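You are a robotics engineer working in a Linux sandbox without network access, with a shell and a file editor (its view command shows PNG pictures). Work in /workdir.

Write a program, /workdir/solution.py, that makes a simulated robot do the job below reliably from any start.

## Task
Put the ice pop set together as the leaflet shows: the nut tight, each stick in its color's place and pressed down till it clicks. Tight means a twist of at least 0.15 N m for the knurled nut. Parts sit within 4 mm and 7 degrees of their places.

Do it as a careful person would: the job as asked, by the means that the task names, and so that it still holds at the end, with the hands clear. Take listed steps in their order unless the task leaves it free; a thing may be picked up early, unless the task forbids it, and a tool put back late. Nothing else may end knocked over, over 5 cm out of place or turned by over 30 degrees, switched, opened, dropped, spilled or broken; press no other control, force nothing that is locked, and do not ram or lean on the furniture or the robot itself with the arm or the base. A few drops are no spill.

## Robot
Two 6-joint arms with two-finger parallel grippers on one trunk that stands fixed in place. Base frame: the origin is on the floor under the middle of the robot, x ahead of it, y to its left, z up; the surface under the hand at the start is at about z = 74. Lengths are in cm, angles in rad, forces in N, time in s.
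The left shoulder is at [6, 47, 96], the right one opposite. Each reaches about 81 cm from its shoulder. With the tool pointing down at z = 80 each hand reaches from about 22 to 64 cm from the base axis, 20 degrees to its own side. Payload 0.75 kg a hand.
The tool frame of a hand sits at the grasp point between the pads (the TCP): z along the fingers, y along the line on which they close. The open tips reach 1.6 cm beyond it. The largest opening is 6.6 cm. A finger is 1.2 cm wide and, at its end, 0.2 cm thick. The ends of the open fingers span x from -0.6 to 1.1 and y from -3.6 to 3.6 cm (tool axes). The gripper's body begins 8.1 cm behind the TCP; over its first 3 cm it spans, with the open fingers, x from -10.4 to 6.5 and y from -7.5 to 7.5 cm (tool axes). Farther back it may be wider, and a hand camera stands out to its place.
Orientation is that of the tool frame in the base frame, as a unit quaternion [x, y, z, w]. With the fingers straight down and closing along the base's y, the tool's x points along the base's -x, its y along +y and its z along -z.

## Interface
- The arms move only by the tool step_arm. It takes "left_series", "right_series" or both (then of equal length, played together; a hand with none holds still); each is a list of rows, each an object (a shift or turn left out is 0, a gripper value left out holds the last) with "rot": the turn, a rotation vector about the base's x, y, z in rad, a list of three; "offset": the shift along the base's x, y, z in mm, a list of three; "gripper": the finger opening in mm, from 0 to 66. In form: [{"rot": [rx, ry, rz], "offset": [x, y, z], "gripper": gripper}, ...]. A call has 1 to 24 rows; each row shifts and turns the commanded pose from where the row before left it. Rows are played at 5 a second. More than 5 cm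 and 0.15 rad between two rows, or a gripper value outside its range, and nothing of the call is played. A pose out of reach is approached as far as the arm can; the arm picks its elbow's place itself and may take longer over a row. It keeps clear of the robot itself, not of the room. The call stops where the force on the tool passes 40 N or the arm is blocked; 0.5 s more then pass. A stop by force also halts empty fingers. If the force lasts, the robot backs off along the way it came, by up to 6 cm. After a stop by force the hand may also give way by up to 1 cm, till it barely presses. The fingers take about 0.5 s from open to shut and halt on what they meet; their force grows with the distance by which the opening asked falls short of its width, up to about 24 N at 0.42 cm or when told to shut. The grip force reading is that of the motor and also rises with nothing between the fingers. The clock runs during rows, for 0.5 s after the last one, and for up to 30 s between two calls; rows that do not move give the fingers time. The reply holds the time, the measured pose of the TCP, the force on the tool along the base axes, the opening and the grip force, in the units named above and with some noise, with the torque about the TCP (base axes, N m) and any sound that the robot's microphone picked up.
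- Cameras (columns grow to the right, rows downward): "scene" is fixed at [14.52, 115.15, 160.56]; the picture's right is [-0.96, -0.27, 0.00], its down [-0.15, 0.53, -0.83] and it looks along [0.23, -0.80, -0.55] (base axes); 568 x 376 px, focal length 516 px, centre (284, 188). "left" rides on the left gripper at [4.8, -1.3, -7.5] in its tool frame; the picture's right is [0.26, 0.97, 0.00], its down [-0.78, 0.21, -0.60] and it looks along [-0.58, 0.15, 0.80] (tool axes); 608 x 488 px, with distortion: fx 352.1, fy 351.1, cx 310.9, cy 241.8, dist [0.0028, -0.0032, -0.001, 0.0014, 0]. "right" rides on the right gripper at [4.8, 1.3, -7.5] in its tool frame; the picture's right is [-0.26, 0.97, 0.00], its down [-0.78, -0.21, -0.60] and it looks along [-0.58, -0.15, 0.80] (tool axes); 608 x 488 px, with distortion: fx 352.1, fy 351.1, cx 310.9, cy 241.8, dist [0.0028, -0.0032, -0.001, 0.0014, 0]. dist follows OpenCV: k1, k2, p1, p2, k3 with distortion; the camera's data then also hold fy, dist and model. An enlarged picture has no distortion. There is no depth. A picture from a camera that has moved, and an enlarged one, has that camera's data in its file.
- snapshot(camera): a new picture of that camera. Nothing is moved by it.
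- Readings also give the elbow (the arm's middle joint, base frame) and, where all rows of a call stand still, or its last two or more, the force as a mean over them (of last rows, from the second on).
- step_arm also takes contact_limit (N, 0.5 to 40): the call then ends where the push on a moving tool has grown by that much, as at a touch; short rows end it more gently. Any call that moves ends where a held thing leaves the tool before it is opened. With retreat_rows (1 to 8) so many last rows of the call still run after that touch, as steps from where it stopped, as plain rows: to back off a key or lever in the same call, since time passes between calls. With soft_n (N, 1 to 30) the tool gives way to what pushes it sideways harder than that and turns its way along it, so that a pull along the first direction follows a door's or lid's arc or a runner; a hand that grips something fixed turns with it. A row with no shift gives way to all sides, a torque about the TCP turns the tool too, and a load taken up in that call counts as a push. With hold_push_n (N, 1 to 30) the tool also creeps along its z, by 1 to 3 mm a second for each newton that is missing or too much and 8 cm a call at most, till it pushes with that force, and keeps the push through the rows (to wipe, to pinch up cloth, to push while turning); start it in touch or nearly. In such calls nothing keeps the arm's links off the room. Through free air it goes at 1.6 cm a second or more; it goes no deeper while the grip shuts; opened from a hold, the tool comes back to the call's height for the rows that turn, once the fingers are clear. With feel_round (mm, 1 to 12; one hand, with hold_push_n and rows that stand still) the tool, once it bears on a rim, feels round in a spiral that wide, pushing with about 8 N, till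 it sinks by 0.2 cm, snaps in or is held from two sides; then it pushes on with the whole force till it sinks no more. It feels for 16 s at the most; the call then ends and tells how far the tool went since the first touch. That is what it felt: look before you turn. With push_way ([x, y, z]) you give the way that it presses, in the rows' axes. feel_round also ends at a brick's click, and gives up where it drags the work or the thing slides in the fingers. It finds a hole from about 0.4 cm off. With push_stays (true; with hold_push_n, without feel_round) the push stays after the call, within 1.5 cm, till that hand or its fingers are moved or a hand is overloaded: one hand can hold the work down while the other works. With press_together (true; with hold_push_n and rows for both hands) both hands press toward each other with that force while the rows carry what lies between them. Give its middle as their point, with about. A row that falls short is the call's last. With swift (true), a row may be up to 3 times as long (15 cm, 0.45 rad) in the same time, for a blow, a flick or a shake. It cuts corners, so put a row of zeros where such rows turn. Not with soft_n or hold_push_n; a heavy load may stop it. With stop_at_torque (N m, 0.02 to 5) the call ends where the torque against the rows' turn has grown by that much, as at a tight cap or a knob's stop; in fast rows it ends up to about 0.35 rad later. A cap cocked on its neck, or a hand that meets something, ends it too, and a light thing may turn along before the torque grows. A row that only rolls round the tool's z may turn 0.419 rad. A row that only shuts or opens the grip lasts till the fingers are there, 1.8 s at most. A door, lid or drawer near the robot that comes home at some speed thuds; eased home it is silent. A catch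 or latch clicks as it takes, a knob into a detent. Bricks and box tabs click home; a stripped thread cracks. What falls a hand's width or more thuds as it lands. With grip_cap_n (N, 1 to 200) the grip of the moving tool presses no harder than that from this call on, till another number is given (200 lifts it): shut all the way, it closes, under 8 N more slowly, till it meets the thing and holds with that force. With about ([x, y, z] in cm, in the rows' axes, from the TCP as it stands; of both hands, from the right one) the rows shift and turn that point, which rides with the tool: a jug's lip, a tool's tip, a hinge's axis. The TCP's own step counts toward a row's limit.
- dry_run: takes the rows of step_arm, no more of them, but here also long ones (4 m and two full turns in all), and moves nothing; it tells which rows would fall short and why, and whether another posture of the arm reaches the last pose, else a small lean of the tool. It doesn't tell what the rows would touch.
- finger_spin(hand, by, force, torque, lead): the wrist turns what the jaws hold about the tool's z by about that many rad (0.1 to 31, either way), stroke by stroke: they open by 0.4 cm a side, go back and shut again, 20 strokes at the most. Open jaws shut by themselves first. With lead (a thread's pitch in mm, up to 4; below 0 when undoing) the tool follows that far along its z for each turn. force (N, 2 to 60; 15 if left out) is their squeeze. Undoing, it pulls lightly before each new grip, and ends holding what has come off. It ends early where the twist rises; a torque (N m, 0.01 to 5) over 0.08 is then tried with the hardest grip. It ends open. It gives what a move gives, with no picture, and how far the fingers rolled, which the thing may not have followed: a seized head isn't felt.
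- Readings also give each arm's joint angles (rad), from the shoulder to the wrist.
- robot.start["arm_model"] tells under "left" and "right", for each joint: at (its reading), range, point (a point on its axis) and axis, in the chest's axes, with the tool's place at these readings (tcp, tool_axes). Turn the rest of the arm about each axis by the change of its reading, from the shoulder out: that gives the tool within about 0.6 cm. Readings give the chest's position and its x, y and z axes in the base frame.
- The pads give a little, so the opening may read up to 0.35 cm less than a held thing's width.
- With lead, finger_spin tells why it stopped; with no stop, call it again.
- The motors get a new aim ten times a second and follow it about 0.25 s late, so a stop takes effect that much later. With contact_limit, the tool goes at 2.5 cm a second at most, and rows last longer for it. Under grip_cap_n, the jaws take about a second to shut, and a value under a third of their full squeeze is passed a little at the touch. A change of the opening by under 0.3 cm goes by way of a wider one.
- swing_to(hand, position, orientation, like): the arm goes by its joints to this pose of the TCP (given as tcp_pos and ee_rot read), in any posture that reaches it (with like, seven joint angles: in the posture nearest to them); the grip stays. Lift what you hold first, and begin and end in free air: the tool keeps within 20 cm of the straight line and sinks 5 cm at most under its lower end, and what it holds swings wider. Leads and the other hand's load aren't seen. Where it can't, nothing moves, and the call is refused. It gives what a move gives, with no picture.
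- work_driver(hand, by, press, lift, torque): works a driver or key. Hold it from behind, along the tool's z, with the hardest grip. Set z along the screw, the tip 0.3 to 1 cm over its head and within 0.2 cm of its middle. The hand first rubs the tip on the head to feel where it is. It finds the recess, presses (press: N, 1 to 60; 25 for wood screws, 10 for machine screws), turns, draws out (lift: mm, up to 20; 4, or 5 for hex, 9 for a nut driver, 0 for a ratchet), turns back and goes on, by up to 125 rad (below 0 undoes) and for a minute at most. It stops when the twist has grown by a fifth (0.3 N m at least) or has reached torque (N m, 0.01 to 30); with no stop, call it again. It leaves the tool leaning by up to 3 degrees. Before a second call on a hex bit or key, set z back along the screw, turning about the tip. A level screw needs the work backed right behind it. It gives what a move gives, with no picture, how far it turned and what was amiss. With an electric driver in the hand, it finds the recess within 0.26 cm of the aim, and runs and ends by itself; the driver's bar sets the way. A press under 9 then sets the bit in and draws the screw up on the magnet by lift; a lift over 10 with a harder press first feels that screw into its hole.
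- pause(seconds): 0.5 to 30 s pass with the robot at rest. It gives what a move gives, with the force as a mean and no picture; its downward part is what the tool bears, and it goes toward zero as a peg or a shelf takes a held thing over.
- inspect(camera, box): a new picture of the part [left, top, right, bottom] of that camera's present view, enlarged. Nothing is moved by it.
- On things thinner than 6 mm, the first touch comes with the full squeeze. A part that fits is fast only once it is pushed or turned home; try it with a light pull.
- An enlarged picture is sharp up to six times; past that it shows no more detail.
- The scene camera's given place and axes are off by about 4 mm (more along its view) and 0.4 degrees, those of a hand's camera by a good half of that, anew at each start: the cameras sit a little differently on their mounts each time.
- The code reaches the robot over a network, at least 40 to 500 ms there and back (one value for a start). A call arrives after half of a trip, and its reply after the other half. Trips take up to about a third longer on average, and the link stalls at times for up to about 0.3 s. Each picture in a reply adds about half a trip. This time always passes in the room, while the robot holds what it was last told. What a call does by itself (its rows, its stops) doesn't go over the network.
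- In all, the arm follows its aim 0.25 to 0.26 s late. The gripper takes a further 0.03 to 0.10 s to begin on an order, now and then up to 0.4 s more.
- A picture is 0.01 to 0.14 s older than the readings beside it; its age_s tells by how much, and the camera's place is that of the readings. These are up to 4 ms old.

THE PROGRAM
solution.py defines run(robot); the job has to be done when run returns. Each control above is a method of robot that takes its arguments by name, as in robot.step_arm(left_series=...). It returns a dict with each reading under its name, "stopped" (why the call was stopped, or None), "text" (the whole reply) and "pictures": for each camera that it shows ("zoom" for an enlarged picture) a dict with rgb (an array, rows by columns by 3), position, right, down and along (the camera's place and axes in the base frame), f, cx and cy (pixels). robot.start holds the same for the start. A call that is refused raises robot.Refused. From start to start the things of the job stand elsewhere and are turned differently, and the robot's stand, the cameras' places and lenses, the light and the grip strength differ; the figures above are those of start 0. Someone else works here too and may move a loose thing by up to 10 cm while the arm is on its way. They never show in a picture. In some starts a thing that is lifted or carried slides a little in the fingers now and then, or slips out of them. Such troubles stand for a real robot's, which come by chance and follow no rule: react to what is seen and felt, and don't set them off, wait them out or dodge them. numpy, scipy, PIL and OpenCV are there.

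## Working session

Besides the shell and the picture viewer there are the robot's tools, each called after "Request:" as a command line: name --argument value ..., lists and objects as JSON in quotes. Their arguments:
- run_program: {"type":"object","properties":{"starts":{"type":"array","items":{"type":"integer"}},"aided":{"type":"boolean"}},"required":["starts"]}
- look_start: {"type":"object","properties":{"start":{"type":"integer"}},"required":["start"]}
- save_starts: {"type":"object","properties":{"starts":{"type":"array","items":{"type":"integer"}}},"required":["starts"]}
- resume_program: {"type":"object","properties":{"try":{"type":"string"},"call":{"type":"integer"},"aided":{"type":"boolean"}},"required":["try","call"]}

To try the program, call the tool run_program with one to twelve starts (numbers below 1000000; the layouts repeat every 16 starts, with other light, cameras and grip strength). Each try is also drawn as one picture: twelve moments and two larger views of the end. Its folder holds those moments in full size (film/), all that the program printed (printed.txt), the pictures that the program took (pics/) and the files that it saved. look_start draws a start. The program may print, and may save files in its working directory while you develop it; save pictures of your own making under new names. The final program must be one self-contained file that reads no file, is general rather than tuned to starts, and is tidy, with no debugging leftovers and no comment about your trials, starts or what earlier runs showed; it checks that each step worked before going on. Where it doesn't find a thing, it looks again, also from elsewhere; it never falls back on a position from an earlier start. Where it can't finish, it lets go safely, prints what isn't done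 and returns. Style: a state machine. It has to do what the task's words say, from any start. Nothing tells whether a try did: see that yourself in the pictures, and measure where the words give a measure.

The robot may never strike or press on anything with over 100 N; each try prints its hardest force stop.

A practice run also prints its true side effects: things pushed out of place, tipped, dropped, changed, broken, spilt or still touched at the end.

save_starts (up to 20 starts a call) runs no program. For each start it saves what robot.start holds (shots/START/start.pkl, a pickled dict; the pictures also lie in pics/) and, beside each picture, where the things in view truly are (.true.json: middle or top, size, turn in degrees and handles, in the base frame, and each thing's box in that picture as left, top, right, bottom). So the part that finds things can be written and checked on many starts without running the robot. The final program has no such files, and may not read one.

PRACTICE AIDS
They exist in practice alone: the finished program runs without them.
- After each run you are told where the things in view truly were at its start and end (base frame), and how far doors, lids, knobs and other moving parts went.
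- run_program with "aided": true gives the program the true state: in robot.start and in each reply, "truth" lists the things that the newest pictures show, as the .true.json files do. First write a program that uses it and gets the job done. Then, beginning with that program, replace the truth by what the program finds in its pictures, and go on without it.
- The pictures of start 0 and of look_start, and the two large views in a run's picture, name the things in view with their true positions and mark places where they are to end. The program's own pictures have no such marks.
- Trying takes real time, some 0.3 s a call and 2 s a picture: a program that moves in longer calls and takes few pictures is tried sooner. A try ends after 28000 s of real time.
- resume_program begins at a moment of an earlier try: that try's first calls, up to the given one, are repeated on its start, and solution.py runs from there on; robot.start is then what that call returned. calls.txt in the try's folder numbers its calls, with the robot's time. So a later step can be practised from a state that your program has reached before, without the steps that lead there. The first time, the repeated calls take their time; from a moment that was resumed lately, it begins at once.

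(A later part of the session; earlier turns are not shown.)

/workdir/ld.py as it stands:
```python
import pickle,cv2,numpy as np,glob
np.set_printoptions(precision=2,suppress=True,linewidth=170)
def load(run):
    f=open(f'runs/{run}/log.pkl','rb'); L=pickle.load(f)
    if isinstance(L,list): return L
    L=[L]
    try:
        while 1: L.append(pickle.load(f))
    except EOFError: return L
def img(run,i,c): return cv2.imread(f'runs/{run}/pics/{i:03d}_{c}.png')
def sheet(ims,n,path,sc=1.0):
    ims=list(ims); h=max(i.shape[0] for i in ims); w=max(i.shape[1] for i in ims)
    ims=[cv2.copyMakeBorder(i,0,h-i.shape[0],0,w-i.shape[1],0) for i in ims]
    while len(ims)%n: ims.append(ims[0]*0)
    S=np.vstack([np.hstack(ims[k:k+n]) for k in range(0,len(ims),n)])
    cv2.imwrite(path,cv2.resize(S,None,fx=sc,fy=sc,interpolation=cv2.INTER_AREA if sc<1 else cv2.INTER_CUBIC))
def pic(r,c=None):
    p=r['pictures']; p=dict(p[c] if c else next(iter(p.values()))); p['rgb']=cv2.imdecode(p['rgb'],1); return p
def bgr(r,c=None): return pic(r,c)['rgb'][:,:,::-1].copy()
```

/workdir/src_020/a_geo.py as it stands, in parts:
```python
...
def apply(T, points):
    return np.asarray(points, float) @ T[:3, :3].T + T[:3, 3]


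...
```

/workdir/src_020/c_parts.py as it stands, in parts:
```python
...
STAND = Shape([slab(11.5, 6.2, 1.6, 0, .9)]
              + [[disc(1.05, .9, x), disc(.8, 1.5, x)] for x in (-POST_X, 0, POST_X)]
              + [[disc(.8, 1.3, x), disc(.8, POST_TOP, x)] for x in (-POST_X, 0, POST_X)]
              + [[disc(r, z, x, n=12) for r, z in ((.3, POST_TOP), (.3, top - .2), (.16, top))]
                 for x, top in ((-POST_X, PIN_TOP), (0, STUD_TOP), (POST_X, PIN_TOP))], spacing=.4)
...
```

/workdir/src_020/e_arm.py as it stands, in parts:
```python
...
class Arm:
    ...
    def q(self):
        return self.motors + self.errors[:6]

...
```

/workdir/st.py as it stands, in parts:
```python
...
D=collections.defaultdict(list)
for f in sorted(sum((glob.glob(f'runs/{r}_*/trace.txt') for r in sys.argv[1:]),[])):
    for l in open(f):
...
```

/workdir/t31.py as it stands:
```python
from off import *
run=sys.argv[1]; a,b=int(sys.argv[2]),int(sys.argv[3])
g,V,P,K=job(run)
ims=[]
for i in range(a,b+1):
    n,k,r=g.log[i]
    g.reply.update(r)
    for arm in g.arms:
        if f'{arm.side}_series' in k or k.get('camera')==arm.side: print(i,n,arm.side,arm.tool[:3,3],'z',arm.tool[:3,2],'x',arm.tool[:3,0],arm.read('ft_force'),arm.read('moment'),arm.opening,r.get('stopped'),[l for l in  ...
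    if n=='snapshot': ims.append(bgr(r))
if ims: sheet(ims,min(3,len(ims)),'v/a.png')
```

View /workdir/v/a.png

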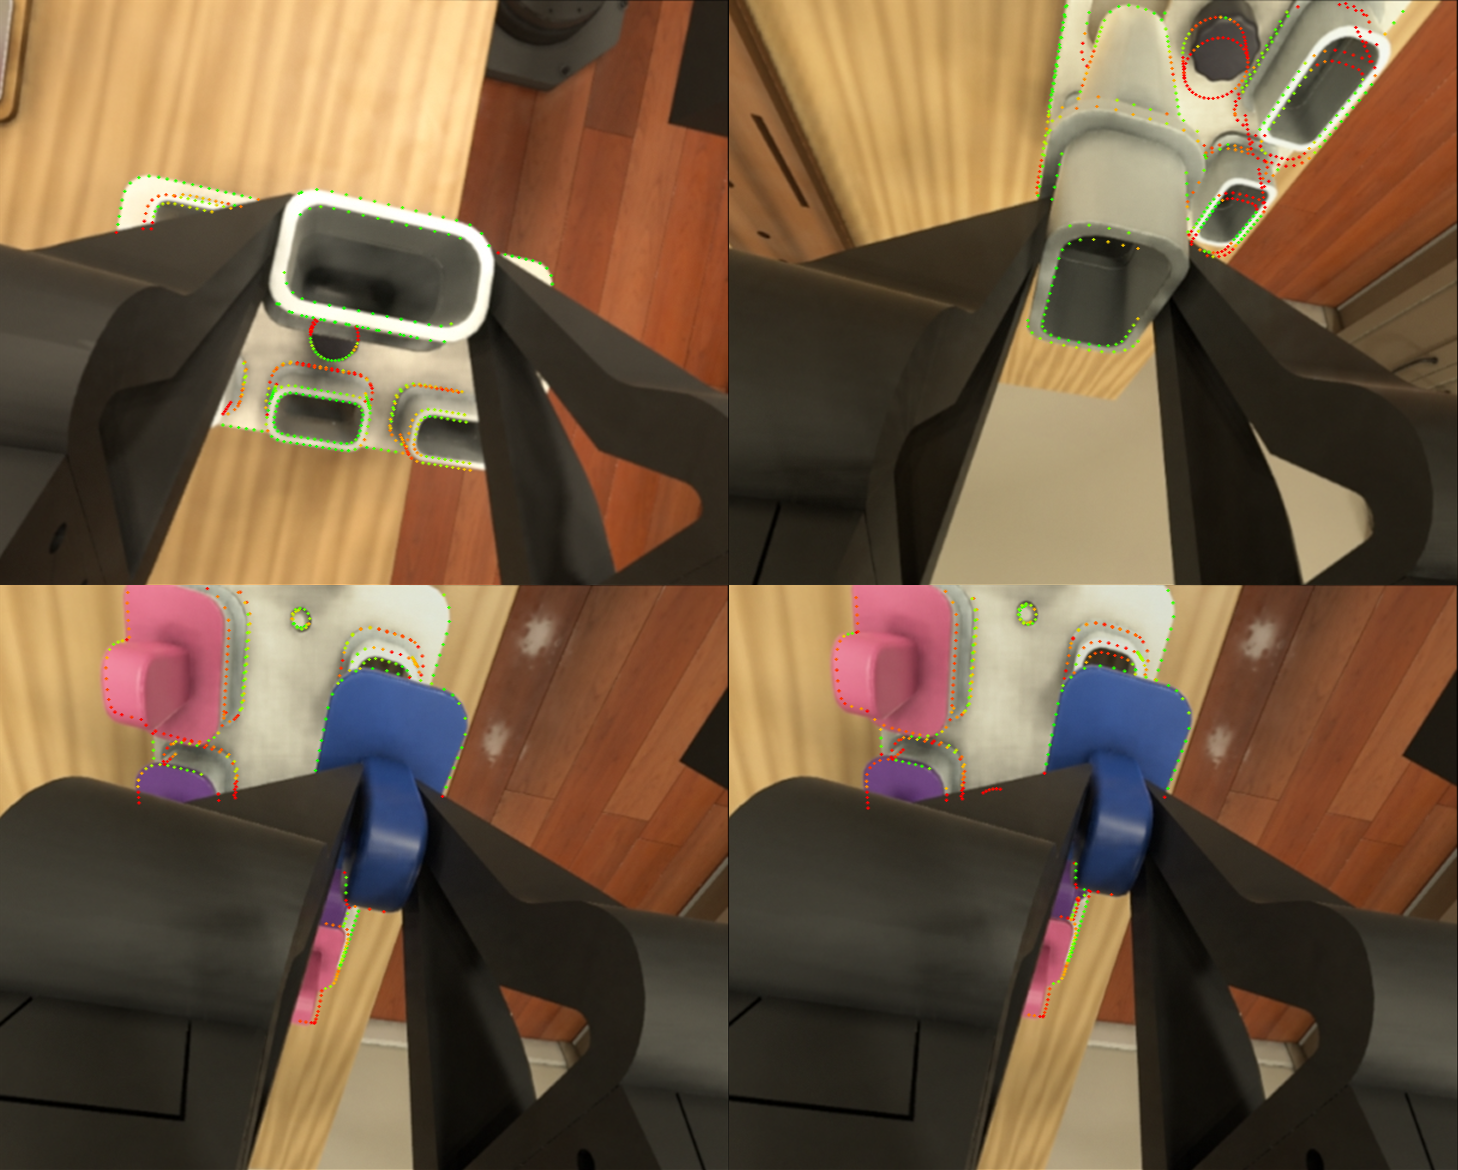

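```bash
cd /workdir; export OMP_NUM_THREADS=1; for d in runs/019_* runs/020_*; do grep -H "press " $d/trace.txt | sed 's/runs\///; s/\/trace.txt//' ; done > v/press.txt; grep -c True v/press.txt; grep -A1 False v/press.txt | cut -c1-120; cat > t40.py <<'E'
from off import *
for d in sorted(glob.glob('runs/019_*')+glob.glob('runs/02*_*')):
    P,K=pickle.load(open(d+'/points.pkl','rb')); p=P[min(P)]; q=P[max(P)]
    fr=[T for n,T,c in p['things'] if n=='frame'][0]; st=[T for n,T,c in q['things'] if n=='stand'][0]
    print(d,'front',p['room']['front'],q['room']['front'],'frame x %.1f'%fr[0,3],'stand min x %.1f max y %.1f'%(apply(st,STAND.point)[:,0].min(),apply(st,STAND.point)[:,1].max()), 'frame y %.0f'%fr[1,3])
E
python t40.py
```

```text
96
019_start1:[561] press False [ 0.18 -0.2  -0.16  0.08  0.03  0.32] [-2.0, -0.4, 12.2]
019_start1:[562] press True [ 0.31 -0.27 -0.13  0.11  0.08  0.07] [-1.0, -0.4, 18.6]
--
019_start10:[708] press False [ 0.76 -0.46  0.15  0.21  0.18  0.22] [-0.1, 1.6, 8.0]
019_start10:[709] press True [ 0.84 -0.61  0.14  0.24  0.19  0.03] [-0.6, 1.7, 10.8]
--
019_start11:[527] press False [ 0.71 -0.84  0.22  0.14  0.39  0.47] [-2.6, -1.7, 18.8]
019_start11:[528] press False [ 1.13 -1.16  0.19  0.24  0.53  0.43] [-3.8, -0.7, 20.4]
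019_start11:[529] press False [ 1.08 -1.13 -0.06  0.3   0.32  0.13] [-2.9, -1.4, 22.5]
019_start11:[530] press False [ 1.27 -1.34 -0.24  0.39  0.4   0.13] [-5.0, -4.2, 26.5]
019_start11:[537] press True [ 0.53 -0.54 -0.02  0.21  0.27 -0.05] [-1.1, 0.3, 18.0]
--
019_start11:[735] press False [ 0.45  0.12 -0.08  0.12  0.08  0.4 ] [0.2, -0.6, 10.2]
019_start11:[736] press False [ 0.59 -0.06 -0.11  0.16  0.12  0.32] [-1.1, -0.2, 15.4]
019_start11:[737] press True [ 0.61 -0.11 -0.09  0.07  0.09  0.07] [-3.3, -2.3, 14.6]
019_start14:[828] press False [ 0.05 -0.31  0.05  0.16  0.04  0.36] [-4.0, -0.6, 12.8]
019_start14:[829] press True [ 0.15 -0.4  -0.04  0.2   0.08  0.11] [-2.9, 0.6, 11.6]
--
019_start14:[902] press False [ 1.1  -0.76 -0.3   0.38  0.46  0.74] [-2.0, 0.0, 19.2]
019_start14:[903] press False [ 1.18 -0.86 -0.28  0.35  0.46  0.6 ] [-4.2, -0.6, 19.2]
019_start14:[904] press False [ 1.4  -1.16 -0.11  0.28  0.53  0.49] [-3.9, -2.2, 24.1]
019_start14:[905] press False [ 1.54 -1.09 -0.14  0.3   0.61  0.47] [-5.2, -2.9, 23.2]
019_start14:[915] press True [ 0.15  0.06 -0.27 -0.04  0.1   0.29] [-3.3, -2.8, 9.6]
--
019_start3:[635] press False [ 0.23 -0.05 -0.42 -0.05  0.04  0.14] [-1.8, -0.4, 8.3]
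019_start3:[636] press True [ 0.35 -0.17 -0.41 -0.02  0.06 -0.05] [-2.0, -0.2, 13.7]
--
019_start6:[616] press False [ 0.3  -0.74 -0.16  0.12  0.24  0.2 ] [-1.2, 1.3, 16.1]
019_start6:[617] press False [ 0.4  -0.95 -0.16  0.2   0.27  0.2 ] [-2.9, 0.9, 17.6]
019_start6:[618] press True [ 0.57 -1.13 -0.    0.19  0.31 -0.08] [-1.8, -0.3, 15.6]
019_start9:[515] press False [ 0.22 -0.46 -0.18  0.16 -0.02  0.29] [-1.4, -1.2, 8.3]
019_start9:[516] press True [ 0.33 -0.47 -0.14  0.17  0.02  0.13] [-3.8, -0.9, 14.8]
--
020_start16:[536] press False [ 0.17 -0.65 -0.04  0.17  0.12  0.4 ] [-2.1, -1.7, 10.1]
020_start16:[537] press True [ 0.25 -0.8  -0.16  0.17  0.12  0.15] [-1.3, -1.8, 11.1]
--
020_start16:[692] press False [ 0.48 -0.43 -0.15  0.11  0.12  0.43] [-0.6, -1.8, 13.8]
020_start16:[693] press True [ 0.43 -0.58 -0.12  0.16  0.09  0.29] [-2.8, -2.7, 9.7]
--
020_start20:[483] press False [ 1.   -0.72 -0.06  0.35  0.4   0.48] [-1.3, -1.1, 18.9]
020_start20:[484] press False [ 1.29 -0.92 -0.12  0.34  0.44  0.51] [-2.3, -1.3, 21.0]
020_start20:[485] press False [ 1.33 -0.96 -0.07  0.25  0.42  0.33] [-4.4, -2.9, 18.4]
020_start20:[486] press False [ 1.56 -1.22  0.1   0.3   0.46  0.33] [-5.6, -2.3, 22.2]
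020_start20:[496] press True [ 0.14 -0.87 -0.04  0.21  0.15  0.2 ] [-0.4, 0.4, 8.5]
--
020_start20:[632] press False [ 0.29 -0.82 -0.61  0.28  0.05  0.3 ] [-2.9, -2.3, 16.4]
020_start20:[633] press False [ 0.36 -0.98 -0.73  0.31  0.06  0.25] [-6.8, -3.3, 24.4]
020_start20:[634] press False [ 0.37 -1.23 -0.65  0.31  0.14  0.18] [-9.7, -3.4, 31.9]
020_start20:[635] press False [ 0.68 -1.66 -0.6   0.36  0.16  0.22] [-10.4, -2.6, 30.9]
020_start20:[768] press False [ 0.31 -0.88 -0.04  0.34 -0.    0.35] [-5.0, -2.6, 19.9]
020_start20:[769] press False [ 0.38 -1.04 -0.2   0.34 -0.    0.25] [-6.8, -3.6, 26.7]
020_start20:[770] press False [ 0.45 -1.2  -0.43  0.37  0.01  0.2 ] [-10.2, -3.6, 35.4]
020_start20:[907] press False [ 0.07 -0.84 -0.32  0.22  0.08  0.3 ] [-4.7, -3.0, 19.9]
020_start20:[908] press False [ 0.05 -0.78 -0.31  0.18  0.07  0.19] [-7.0, -2.0, 27.0]
020_start20:[909] press False [ 0.4  -1.24 -0.12  0.27  0.16  0.13] [-7.2, -1.7, 26.8]
020_start20:[910] press False [ 0.65 -1.5  -0.11  0.3   0.15  0.04] [-8.3, -2.7, 27.7]
020_start20:[920] press True [ 0.09 -0.26  0.27  0.   -0.04  0.08] [-2.4, 0.5, 16.1]
020_start21:[455] press False [ 0.61 -0.99  0.3   0.23  0.3   0.38] [-0.3, 1.3, 19.8]
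020_start21:[456] press False [ 0.73 -0.98  0.35  0.22  0.34  0.25] [-1.3, 0.9, 15.6]
020_start21:[457] press True [ 0.79 -1.08  0.25  0.17  0.32 -0.  ] [-2.8, -2.1, 19.6]
--
020_start21:[520] press False [ 0.37 -0.67 -0.22  0.1   0.1   0.19] [-0.7, -0.6, 6.8]
020_start21:[521] press True [ 0.41 -0.72 -0.33  0.1   0.1  -0.01] [-0.7, -0.4, 16.0]
--
020_start23:[528] press False [ 0.73 -0.55  0.43  0.18  0.41  0.3 ] [-2.5, -0.9, 17.8]
020_start23:[529] press False [ 0.78 -0.77  0.36  0.26  0.42  0.2 ] [-4.6, -2.7, 23.5]
020_start23:[530] press False [ 1.18 -1.08  0.08  0.29  0.53  0.17] [-5.0, -3.1, 27.1]
020_start23:[531] press False [ 1.36 -1.34  0.    0.35  0.51  0.09] [-7.1, -2.9, 25.4]
020_start23:[537] press True [ 0.27 -0.24  0.45  0.03  0.1  -0.03] [-0.9, 0.0, 17.4]
--
020_start24:[574] press False [ 0.55 -0.32  0.12  0.08 -0.03  0.47] [-1.3, -1.8, 9.2]
020_start24:[575] press True [ 0.47 -0.23  0.11  0.1  -0.01  0.17] [-2.4, -3.5, 11.4]
020_start24:[605] press False [ 0.61 -0.76 -0.13  0.05  0.21  0.33] [-1.9, -1.2, 10.8]
020_start24:[606] press True [ 0.69 -0.71 -0.13  0.01  0.23  0.06] [-2.1, -0.1, 11.9]
020_start24:[639] press False [ 0.49 -0.51  0.07  0.1   0.15  0.27] [-1.2, 0.0, 10.3]
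020_start24:[640] press False [ 0.67 -0.65 -0.06  0.13  0.19  0.2 ] [-1.0, -2.3, 11.3]
020_start24:[641] press True [ 0.9  -0.72 -0.02  0.15  0.27 -0.06] [-1.8, -0.7, 14.9]
020_start24:[672] press False [-0.3   0.08  0.28  0.06  0.03 -0.05] [-0.9, 0.4, 8.4]
020_start24:[673] press True [-0.12  0.01  0.19  0.04  0.06 -0.18] [-0.6, -0.5, 13.9]
--
020_start24:[744] press False [ 0.18 -0.03 -0.19  0.02  0.01  0.02] [-0.3, -0.5, 8.1]
020_start24:[745] press True [ 0.29 -0.16 -0.33  0.12 -0.03 -0.11] [-1.3, -0.9, 8.7]
--
020_start28:[543] press False [ 0.19 -0.06  0.41 -0.02  0.04  0.26] [0.9, -1.2, 7.0]
020_start28:[544] press True [ 0.12  0.03  0.39 -0.1  -0.02 -0.11] [1.3, -1.2, 9.7]
runs/019_start1 front 30.0 30.0 frame x 56.7 stand min x 30.0 max y 74.0 frame y 14
runs/019_start10 front 25.0 25.0 frame x 51.7 stand min x 26.0 max y 82.3 frame y 28
runs/019_start11 front 24.5 24.5 frame x 50.8 stand min x 24.0 max y 86.0 frame y 35
runs/019_start14 front 35.0 35.0 frame x 61.7 stand min x 31.6 max y 74.7 frame y 29
runs/019_start15 front 29.5 29.5 frame x 56.3 stand min x 34.8 max y 68.8 frame y 19
runs/019_start3 front 25.0 25.0 frame x 53.0 stand min x 26.8 max y 85.3 frame y 28
runs/019_start6 front 25.0 25.0 frame x 55.3 stand min x 29.4 max y 81.0 frame y 23
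runs/019_start9 front 30.5 30.5 frame x 58.2 stand min x 32.7 max y 77.9 frame y 25
runs/020_start16 front 35.0 35.0 frame x 61.5 stand min x 32.2 max y 76.9 frame y 29
runs/020_start18 front 30.0 30.0 frame x 56.4 stand min x 32.8 max y 76.0 frame y 34
runs/020_start20 front 29.5 29.5 frame x 56.1 stand min x 33.5 max y 78.0 frame y 29
runs/020_start21 front 25.0 25.0 frame x 51.5 stand min x 31.9 max y 79.4 frame y 19
runs/020_start23 front 24.5 24.5 frame x 51.1 stand min x 29.4 max y 80.9 frame y 34
runs/020_start24 front 29.5 29.5 frame x 56.2 stand min x 25.8 max y 83.1 frame y 34
runs/020_start28 front 29.5 29.5 frame x 55.9 stand min x 31.6 max y 80.7 frame y 44
runs/020_start29 front 25.0 25.0 frame x 51.3 stand min x 30.2 max y 82.3 frame y 34
```

View /workdir/runs/020_start24/film.png

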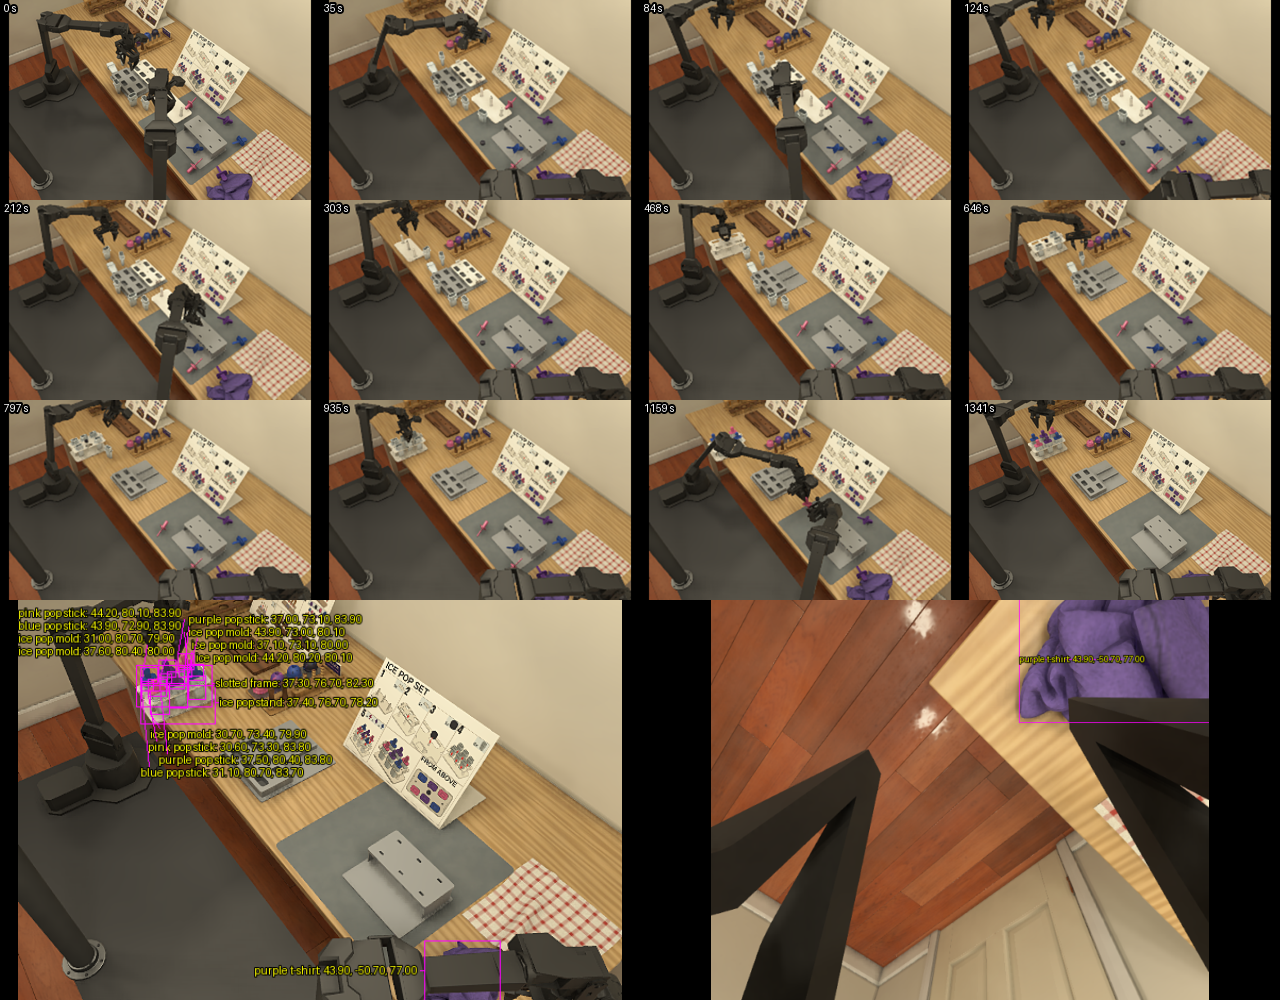

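```bash
cd /workdir; for d in runs/019_* runs/020_*; do echo == $d; awk '/STATE SCREW/{f=1} f&&/stroke/{s=s" "$NF; last=$0} f&&/STATE TIGHTEN/{print "strokes",s; print last; s=""} f&&/locate frame/{l=$0; gsub(/[\[\]]/," ",l); split(l,a," "); if(a[8]>2.5||a[8]<-2.5||a[4]<.5)print} f&&/tighten/{print} /sink mold/{if(f)exit}' $d/trace.txt | cut -c1-260; done
```

```text
== runs/019_start1
[302] locate frame 0.13 50.16 [-0.02  0.08  1.74 -0.24  0.06  0.02]
[302] locate frame 0.73 56.04 [  0.01   0.02 -25.36  -0.01  -0.02   0.01]
strokes  0.00 0.06 0.01 0.03 0.00 -0.03 -0.09
[307] stroke False -2.38 [-0.07  0.05  1.93] [-1.3, -1.4, -0.2] -0.09
[324] tighten [0.   0.2  0.22 0.23 0.26 0.27 0.37 0.44] [-5.8, -2.5, 23.7]
== runs/019_start10
[312] locate frame 0.10 62.63 [ 0.05 -0.02  0.77 -0.15  0.42 -0.  ]
[312] locate frame 0.74 67.32 [  0.19   0.03 -31.69   0.05   0.25  -0.01]
strokes  0.05 -0.01 0.01 -0.00 0.01 0.07 -0.16
[362] stroke False -2.56 [0.11 0.06 2.08] [-0.7, -1.4, 0.4] -0.16
[376] tighten [0.   0.31 0.28 0.3  0.41] [-6.9, -6.3, 22.2]
== runs/019_start11
[240] locate frame 0.16 54.38 [-0.02 -0.01 -0.78 -0.17  0.39  0.  ]
[240] locate frame 0.71 61.34 [  0.19  -0.03 -22.29  -0.2   -0.05   0.02]
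strokes  0.00 0.04 0.03 0.05 0.07 0.06 -0.07
[245] stroke False -2.49 [0.09 0.01 2.04] [2.2, -0.4, 2.7] -0.07
[284] tighten [0.   0.14 0.15 0.17 0.19 0.22 0.16 0.19 0.12 0.13 0.05 0.08 0.2  0.22 0.17 0.21 0.17 0.23 0.26 0.24 0.32 0.28 0.23 0.2  0.24 0.31 0.39 0.35] [-3.1, -2.2, 15.3]
== runs/019_start14
[580] locate frame 0.11 48.50 [ 0.01 -0.03 -0.42 -0.04  0.24 -0.02]
[580] locate frame 0.77 61.77 [-0.01  0.14 73.73  0.05 -0.07 -0.02]
[604] locate frame 0.24 60.03 [-0.   -0.04 -5.99 -0.35  0.33 -0.02]
[604] locate frame 0.78 57.09 [  0.05   0.01 -13.82   0.07   0.11  -0.05]
strokes  0.03 -0.02 0.02 0.10 0.02 -0.01 -0.15
[622] stroke False -0.57 [ 0.06 -0.05  1.92] [-2.3, -0.8, -0.2] -0.15
[660] tighten [0.   0.15 0.17 0.15 0.08 0.17 0.06 0.06 0.16 0.1  0.28 0.26 0.29 0.26 0.29 0.27 0.27 0.27 0.3  0.32 0.3  0.3  0.31 0.33 0.34 0.34 0.39] [-6.1, -3.4, 16.1]
== runs/019_start15
strokes  0.01 0.01 -0.00 0.01 -0.01 0.05
[259] stroke False 2.61 [-0.15  0.    1.73] [-2.9, -1.6, 0.0] 0.05
[279] tighten [0.   0.22 0.25 0.2  0.14 0.21 0.23 0.3  0.39 0.34] [-11.5, -2.7, 29.9]
== runs/019_start3
strokes  0.05 0.04 0.01 0.06 0.03 -0.16
[270] stroke False 2.55 [-0.05  0.01  1.95] [0.4, -1.9, 3.8] -0.16
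[293] tighten [ 0.   -0.04  0.07  0.09  0.19  0.15  0.17  0.24  0.23  0.27  0.3   0.34  0.4 ] [-5.3, -5.1, 18.9]
== runs/019_start6
strokes  0.05 0.01 0.01 -0.02 0.02 0.02 -0.09
[240] stroke False -2.44 [ 0.02 -0.03  1.98] [-1.0, -0.6, 1.0] -0.09
[275] tighten [0.   0.18 0.17 0.2  0.22 0.26 0.26 0.27 0.26 0.3  0.29 0.34 0.31 0.29 0.28 0.29 0.17 0.28 0.26 0.28 0.28 0.24 0.3  0.3  0.33 0.38] [-5.0, -3.4, 18.8]
== runs/019_start9
[287] locate frame 0.74 42.27 [-0.06  0.01 -2.99 -0.09 -0.49  0.02]
[295] locate frame 0.26 44.62 [ 0.    0.04 -2.44 -0.13  0.5   0.02]
[295] locate frame 0.78 48.73 [  0.02   0.03 -12.13  -0.17  -0.12   0.  ]
strokes  0.02 -0.01 0.02 0.01 -0.00 0.10 -0.02
[301] stroke False -2.55 [ 0.07 -0.02  1.96] [-1.0, -1.2, 0.0] -0.02
[304] locate frame 0.70 75.11 [ 0.12 -0.04  2.86 -0.    0.01 -0.01]
[324] tighten [0.   0.18 0.13 0.16 0.17 0.22 0.26 0.25 0.28 0.3  0.16 0.26 0.39 0.41] [-9.6, -6.7, 22.2]
== runs/020_start16
[349] locate frame 0.16 44.42 [-0.01 -0.    0.92  0.07 -0.19  0.02]
[349] locate frame 0.71 60.01 [  0.08   0.   -36.37   0.12  -0.04   0.04]
strokes  -0.03 0.04 0.04 0.02 0.01 0.05 -0.08
[354] stroke False -2.38 [0.13 0.02 2.05] [2.4, 0.8, 2.3] -0.08
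[381] tighten [0.   0.09 0.14 0.16 0.21 0.22 0.17 0.1  0.08 0.16 0.2  0.13 0.26 0.33 0.46] [-10.9, -4.1, 19.3]
== runs/020_start18
strokes  -0.01 0.00 0.05 0.06 0.04 -0.15
[483] stroke False 2.60 [0.19 0.02 2.02] [-0.7, 0.1, -0.3] -0.15
[503] tighten [0.   0.02 0.   0.15 0.11 0.25 0.25 0.39 0.44] [-8.8, -5.6, 21.8]
== runs/020_start20
strokes  0.09 0.03 0.02 -0.01 0.07 -0.05
[261] stroke False 2.47 [0.2  0.06 1.89] [1.5, 1.6, 1.1] -0.05
[286] tighten [0.   0.07 0.15 0.18 0.18 0.24 0.17 0.23 0.23 0.27 0.28 0.31 0.35 0.33 0.38] [-4.1, -3.1, 22.7]
== runs/020_start21
strokes  0.03 -0.02 0.03 0.04 0.03 0.12 -0.17
[289] stroke False -2.62 [0.22 0.12 2.  ] [-0.8, -1.1, 1.4] -0.17
[305] tighten [0.   0.23 0.26 0.31 0.31 0.35 0.35] [-7.8, -5.1, 23.2]
== runs/020_start23
strokes  -0.00 0.04 0.05 0.04 -0.01 -0.18
[246] stroke False 2.29 [0.41 0.26 2.  ] [0.1, -0.7, 0.2] -0.18
[263] tighten [0.   0.05 0.27 0.29 0.31 0.36 0.38] [-4.8, -3.9, 18.8]
== runs/020_start24
[258] locate frame 0.10 56.82 [ 0.   -0.02  0.98  0.01  0.18 -0.  ]
[258] locate frame 0.79 59.71 [-0.32 -0.44 82.93 -0.06  0.04 -0.09]
strokes  0.02 0.06 0.04 0.02 0.00 -0.04 -0.09
[296] stroke False -1.06 [0.09 0.13 2.  ] [-1.0, -1.2, 0.3] -0.09
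[299] locate frame 0.74 87.05 [ 0.18 -0.35  3.57  0.13  0.07 -0.  ]
[312] tighten [0.   0.32 0.32 0.35 0.32 0.37 0.35] [-1.7, -1.2, 14.7]
== runs/020_start28
strokes  0.07 0.06 0.02 0.01 0.02 0.04 -0.14
[242] stroke False 0.35 [0.09 0.34 2.04] [-0.1, -0.8, 1.4] -0.14
[269] tighten [0.   0.21 0.15 0.21 0.21 0.25 0.28 0.3  0.31 0.32 0.33 0.28 0.32 0.35 0.32 0.3  0.38 0.33] [-8.1, -5.8, 17.5]
== runs/020_start29
strokes  0.04 -0.01 0.02 0.01 0.02 -0.13
[254] stroke False 2.35 [0.21 0.07 1.89] [1.1, 0.4, -0.9] -0.13
[281] tighten [0.   0.16 0.21 0.18 0.16 0.23 0.23 0.24 0.29 0.26 0.34 0.35 0.39] [-12.3, -7.1, 17.8]
```

```bash
cd /workdir; export OMP_NUM_THREADS=1; for d in 020_start24 019_start14 019_start10 020_start16 019_start1; do echo == $d; awk '/nut started/{f=1} f&&/stroke|nut started/{print} f&&/locate frame/{l=$0; gsub(/[\[\]]/," ",l); split(l,a," "); if(a[8]>2.5||a[8]<-2.5)print} /STATE TIGHTEN/{exit}' runs/$d/trace.txt | cut -c1-200; done; python t31.py 020_start24 248 258
```

```text
== 020_start24
[233] nut started [ 0.15 -0.02  0.4 ] [2.3, 0.8, 2.4] 0.03
[245] stroke True 2.68 [ 0.03 -0.08  1.9 ] [-2.4, -3.5, 15.1] 0.02
[254] stroke True 2.69 [0.21 0.14 2.03] [-1.0, -0.7, -1.2] 0.06
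[258] locate frame 0.79 59.71 [-0.32 -0.44 82.93 -0.06  0.04 -0.09]
[262] stroke True 2.66 [0.06 0.07 1.93] [-0.6, 0.3, 0.1] 0.04
[270] stroke True 2.68 [0.11 0.29 2.04] [0.4, 1.1, -0.2] 0.02
[277] stroke True 2.68 [0.13 0.34 2.13] [-1.7, -0.9, 0.0] 0.00
[287] stroke True 2.69 [-0.06  0.06  1.86] [-1.0, 0.5, 0.3] -0.04
[296] stroke False -1.06 [0.09 0.13 2.  ] [-1.0, -1.2, 0.3] -0.09
== 019_start14
[542] nut started [-0.06 -0.07  0.31] [-4.3, -3.5, 12.2] 0.04
[555] stroke True 2.68 [0.4  0.25 2.01] [0.6, 1.7, -0.5] 0.03
[567] stroke True 2.68 [ 0.11 -0.07  1.76] [-9.0, -3.8, 15.1] -0.02
[576] stroke True 2.67 [ 0.27 -0.03  2.27] [0.2, 0.2, -3.3] 0.02
[580] locate frame 0.77 61.77 [-0.01  0.14 73.73  0.05 -0.07 -0.02]
[588] stroke True 2.66 [0.11 0.14 1.7 ] [-3.5, 1.1, 14.8] 0.10
[600] stroke True 2.67 [0.24 0.07 2.09] [-2.1, 0.0, 1.8] 0.02
[604] locate frame 0.24 60.03 [-0.   -0.04 -5.99 -0.35  0.33 -0.02]
[604] locate frame 0.78 57.09 [  0.05   0.01 -13.82   0.07   0.11  -0.05]
[611] stroke True 2.68 [0.11 0.03 1.76] [-11.6, -5.5, 16.0] -0.01
[622] stroke False -0.57 [ 0.06 -0.05  1.92] [-2.3, -0.8, -0.2] -0.15
== 019_start10
[295] nut started [-0.04  0.02  0.39] [2.8, 0.1, 10.6] 0.00
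[308] stroke True 2.68 [0.39 0.59 2.09] [3.2, 3.4, 0.5] 0.05
[312] locate frame 0.74 67.32 [  0.19   0.03 -31.69   0.05   0.25  -0.01]
[319] stroke True 2.66 [0.32 0.12 1.85] [-4.3, -3.4, 16.5] -0.01
[329] stroke True 2.67 [0.36 0.37 2.06] [-2.7, -1.3, 14.3] 0.01
[339] stroke True 2.68 [0.01 0.16 1.86] [-2.9, -2.4, 13.8] -0.00
[346] stroke True 2.68 [0.07 0.04 1.75] [-2.8, -1.2, 15.3] 0.01
[353] stroke True 2.67 [-0.06  0.05  1.74] [-3.9, -2.5, 15.9] 0.07
[362] stroke False -2.56 [0.11 0.06 2.08] [-0.7, -1.4, 0.4] -0.16
== 020_start16
[293] nut started [-0.04 -0.03  0.49] [2.8, -0.1, 4.4] 0.07
[304] stroke True 2.69 [0.14 0.08 1.93] [-6.5, -3.3, 9.9] -0.03
[312] stroke True 2.68 [0.11 0.07 1.87] [-2.4, -0.4, 10.5] 0.04
[320] stroke True 2.67 [ 0.05 -0.01  2.07] [0.0, -0.5, -0.8] 0.04
[330] stroke True 2.68 [ 0.19 -0.21  1.99] [2.5, 2.1, -0.3] 0.02
[338] stroke True 2.67 [0.07 0.04 2.09] [-0.3, 0.5, -0.2] 0.01
[345] stroke True 2.68 [ 0.2  -0.01  2.12] [0.9, -0.1, 1.8] 0.05
[349] locate frame 0.71 60.01 [  0.08   0.   -36.37   0.12  -0.04   0.04]
[354] stroke False -2.38 [0.13 0.02 2.05] [2.4, 0.8, 2.3] -0.08
== 019_start1
[240] nut started [0.09 0.04 0.55] [-1.8, -0.2, 3.3] 0.02
[251] stroke True 2.69 [0.11 0.   1.78] [-5.9, -2.3, 9.6] 0.00
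[262] stroke True 2.68 [0.14 0.16 2.08] [1.0, -0.4, 0.2] 0.06
[273] stroke True 2.69 [-0.01  0.03  1.92] [-2.0, -1.6, 3.1] 0.01
[280] stroke True 2.68 [0.27 0.23 1.92] [-0.9, -0.3, -0.2] 0.03
[288] stroke True 2.68 [ 0.2  -0.01  1.99] [-1.1, -0.1, -0.4] 0.00
[298] stroke True 2.69 [0.29 0.15 2.07] [0.5, 0.1, -0.1] -0.03
[302] locate frame 0.73 56.04 [  0.01   0.02 -25.36  -0.01  -0.02   0.01]
[307] stroke False -2.38 [-0.07  0.05  1.93] [-1.3, -1.4, -0.2] -0.09
248 step_arm left [37.47 76.59 83.57] z [-0.02 -0.02 -1.  ] x [ 0.95  0.31 -0.03] [-1.6, -1.2, 0.7] [-0.01, -0.06, 0.03] 3.49 None []
249 snapshot left [37.47 76.59 83.57] z [-0.02 -0.02 -1.  ] x [ 0.95  0.31 -0.03] [-1.6, -1.2, 0.7] [-0.01, -0.06, 0.03] 3.49 None []
250 step_arm left [38.03 76.67 83.68] z [ 0.  0. -1.] x [0.95 0.31 0.  ] [2.5, 2.9, -0.6] [-0.05, 0.12, 0.02] 3.49 None []
251 step_arm left [37.81 76.49 83.83] z [-0.01 -0.01 -1.  ] x [ 0.95  0.3  -0.01] [-0.6, -1.4, -3.0] [0.16, -0.05, -0.02] 3.49 None []
252 step_arm left [37.78 76.63 83.88] z [-0.01 -0.01 -1.  ] x [ 0.95  0.3  -0.01] [-0.4, 0.0, -0.3] [0.05, -0.02, 0.01] 2.22 None []
253 step_arm left [37.91 76.75 83.82] z [-0. -0. -1.] x [ 0.95  0.3  -0.  ] [1.1, 1.8, 0.3] [-0.17, 0.17, -0.02] 2.22 None []
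254 step_arm left [37.98 76.71 83.77] z [ 0. -0. -1.] x [0.35 0.94 0.  ] [-1.0, -0.7, -1.2] [0.02, -0.12, 0.06] 2.21 None []
255 step_arm left [37.74 76.59 83.86] z [-0.   -0.01 -1.  ] x [ 0.36  0.93 -0.01] [1.7, 1.9, -0.9] [0.04, -0.02, 0.02] 2.21 None []
256 step_arm left [37.74 76.59 83.86] z [-0.   -0.01 -1.  ] x [ 0.37  0.93 -0.01] [2.7, 1.0, -1.9] [0.03, -0.07, 0.0] 3.52 None []
257 step_arm left [37.72 76.6  84.05] z [-0.01 -0.01 -1.  ] x [ 0.96  0.29 -0.01] [-0.1, -0.4, -1.5] [-0.01, -0.02, -0.03] 3.52 None []
258 snapshot left [37.72 76.6  84.05] z [-0.01 -0.01 -1.  ] x [ 0.96  0.29 -0.01] [-0.1, -0.4, -1.5] [-0.01, -0.02, -0.03] 3.52 None []
```

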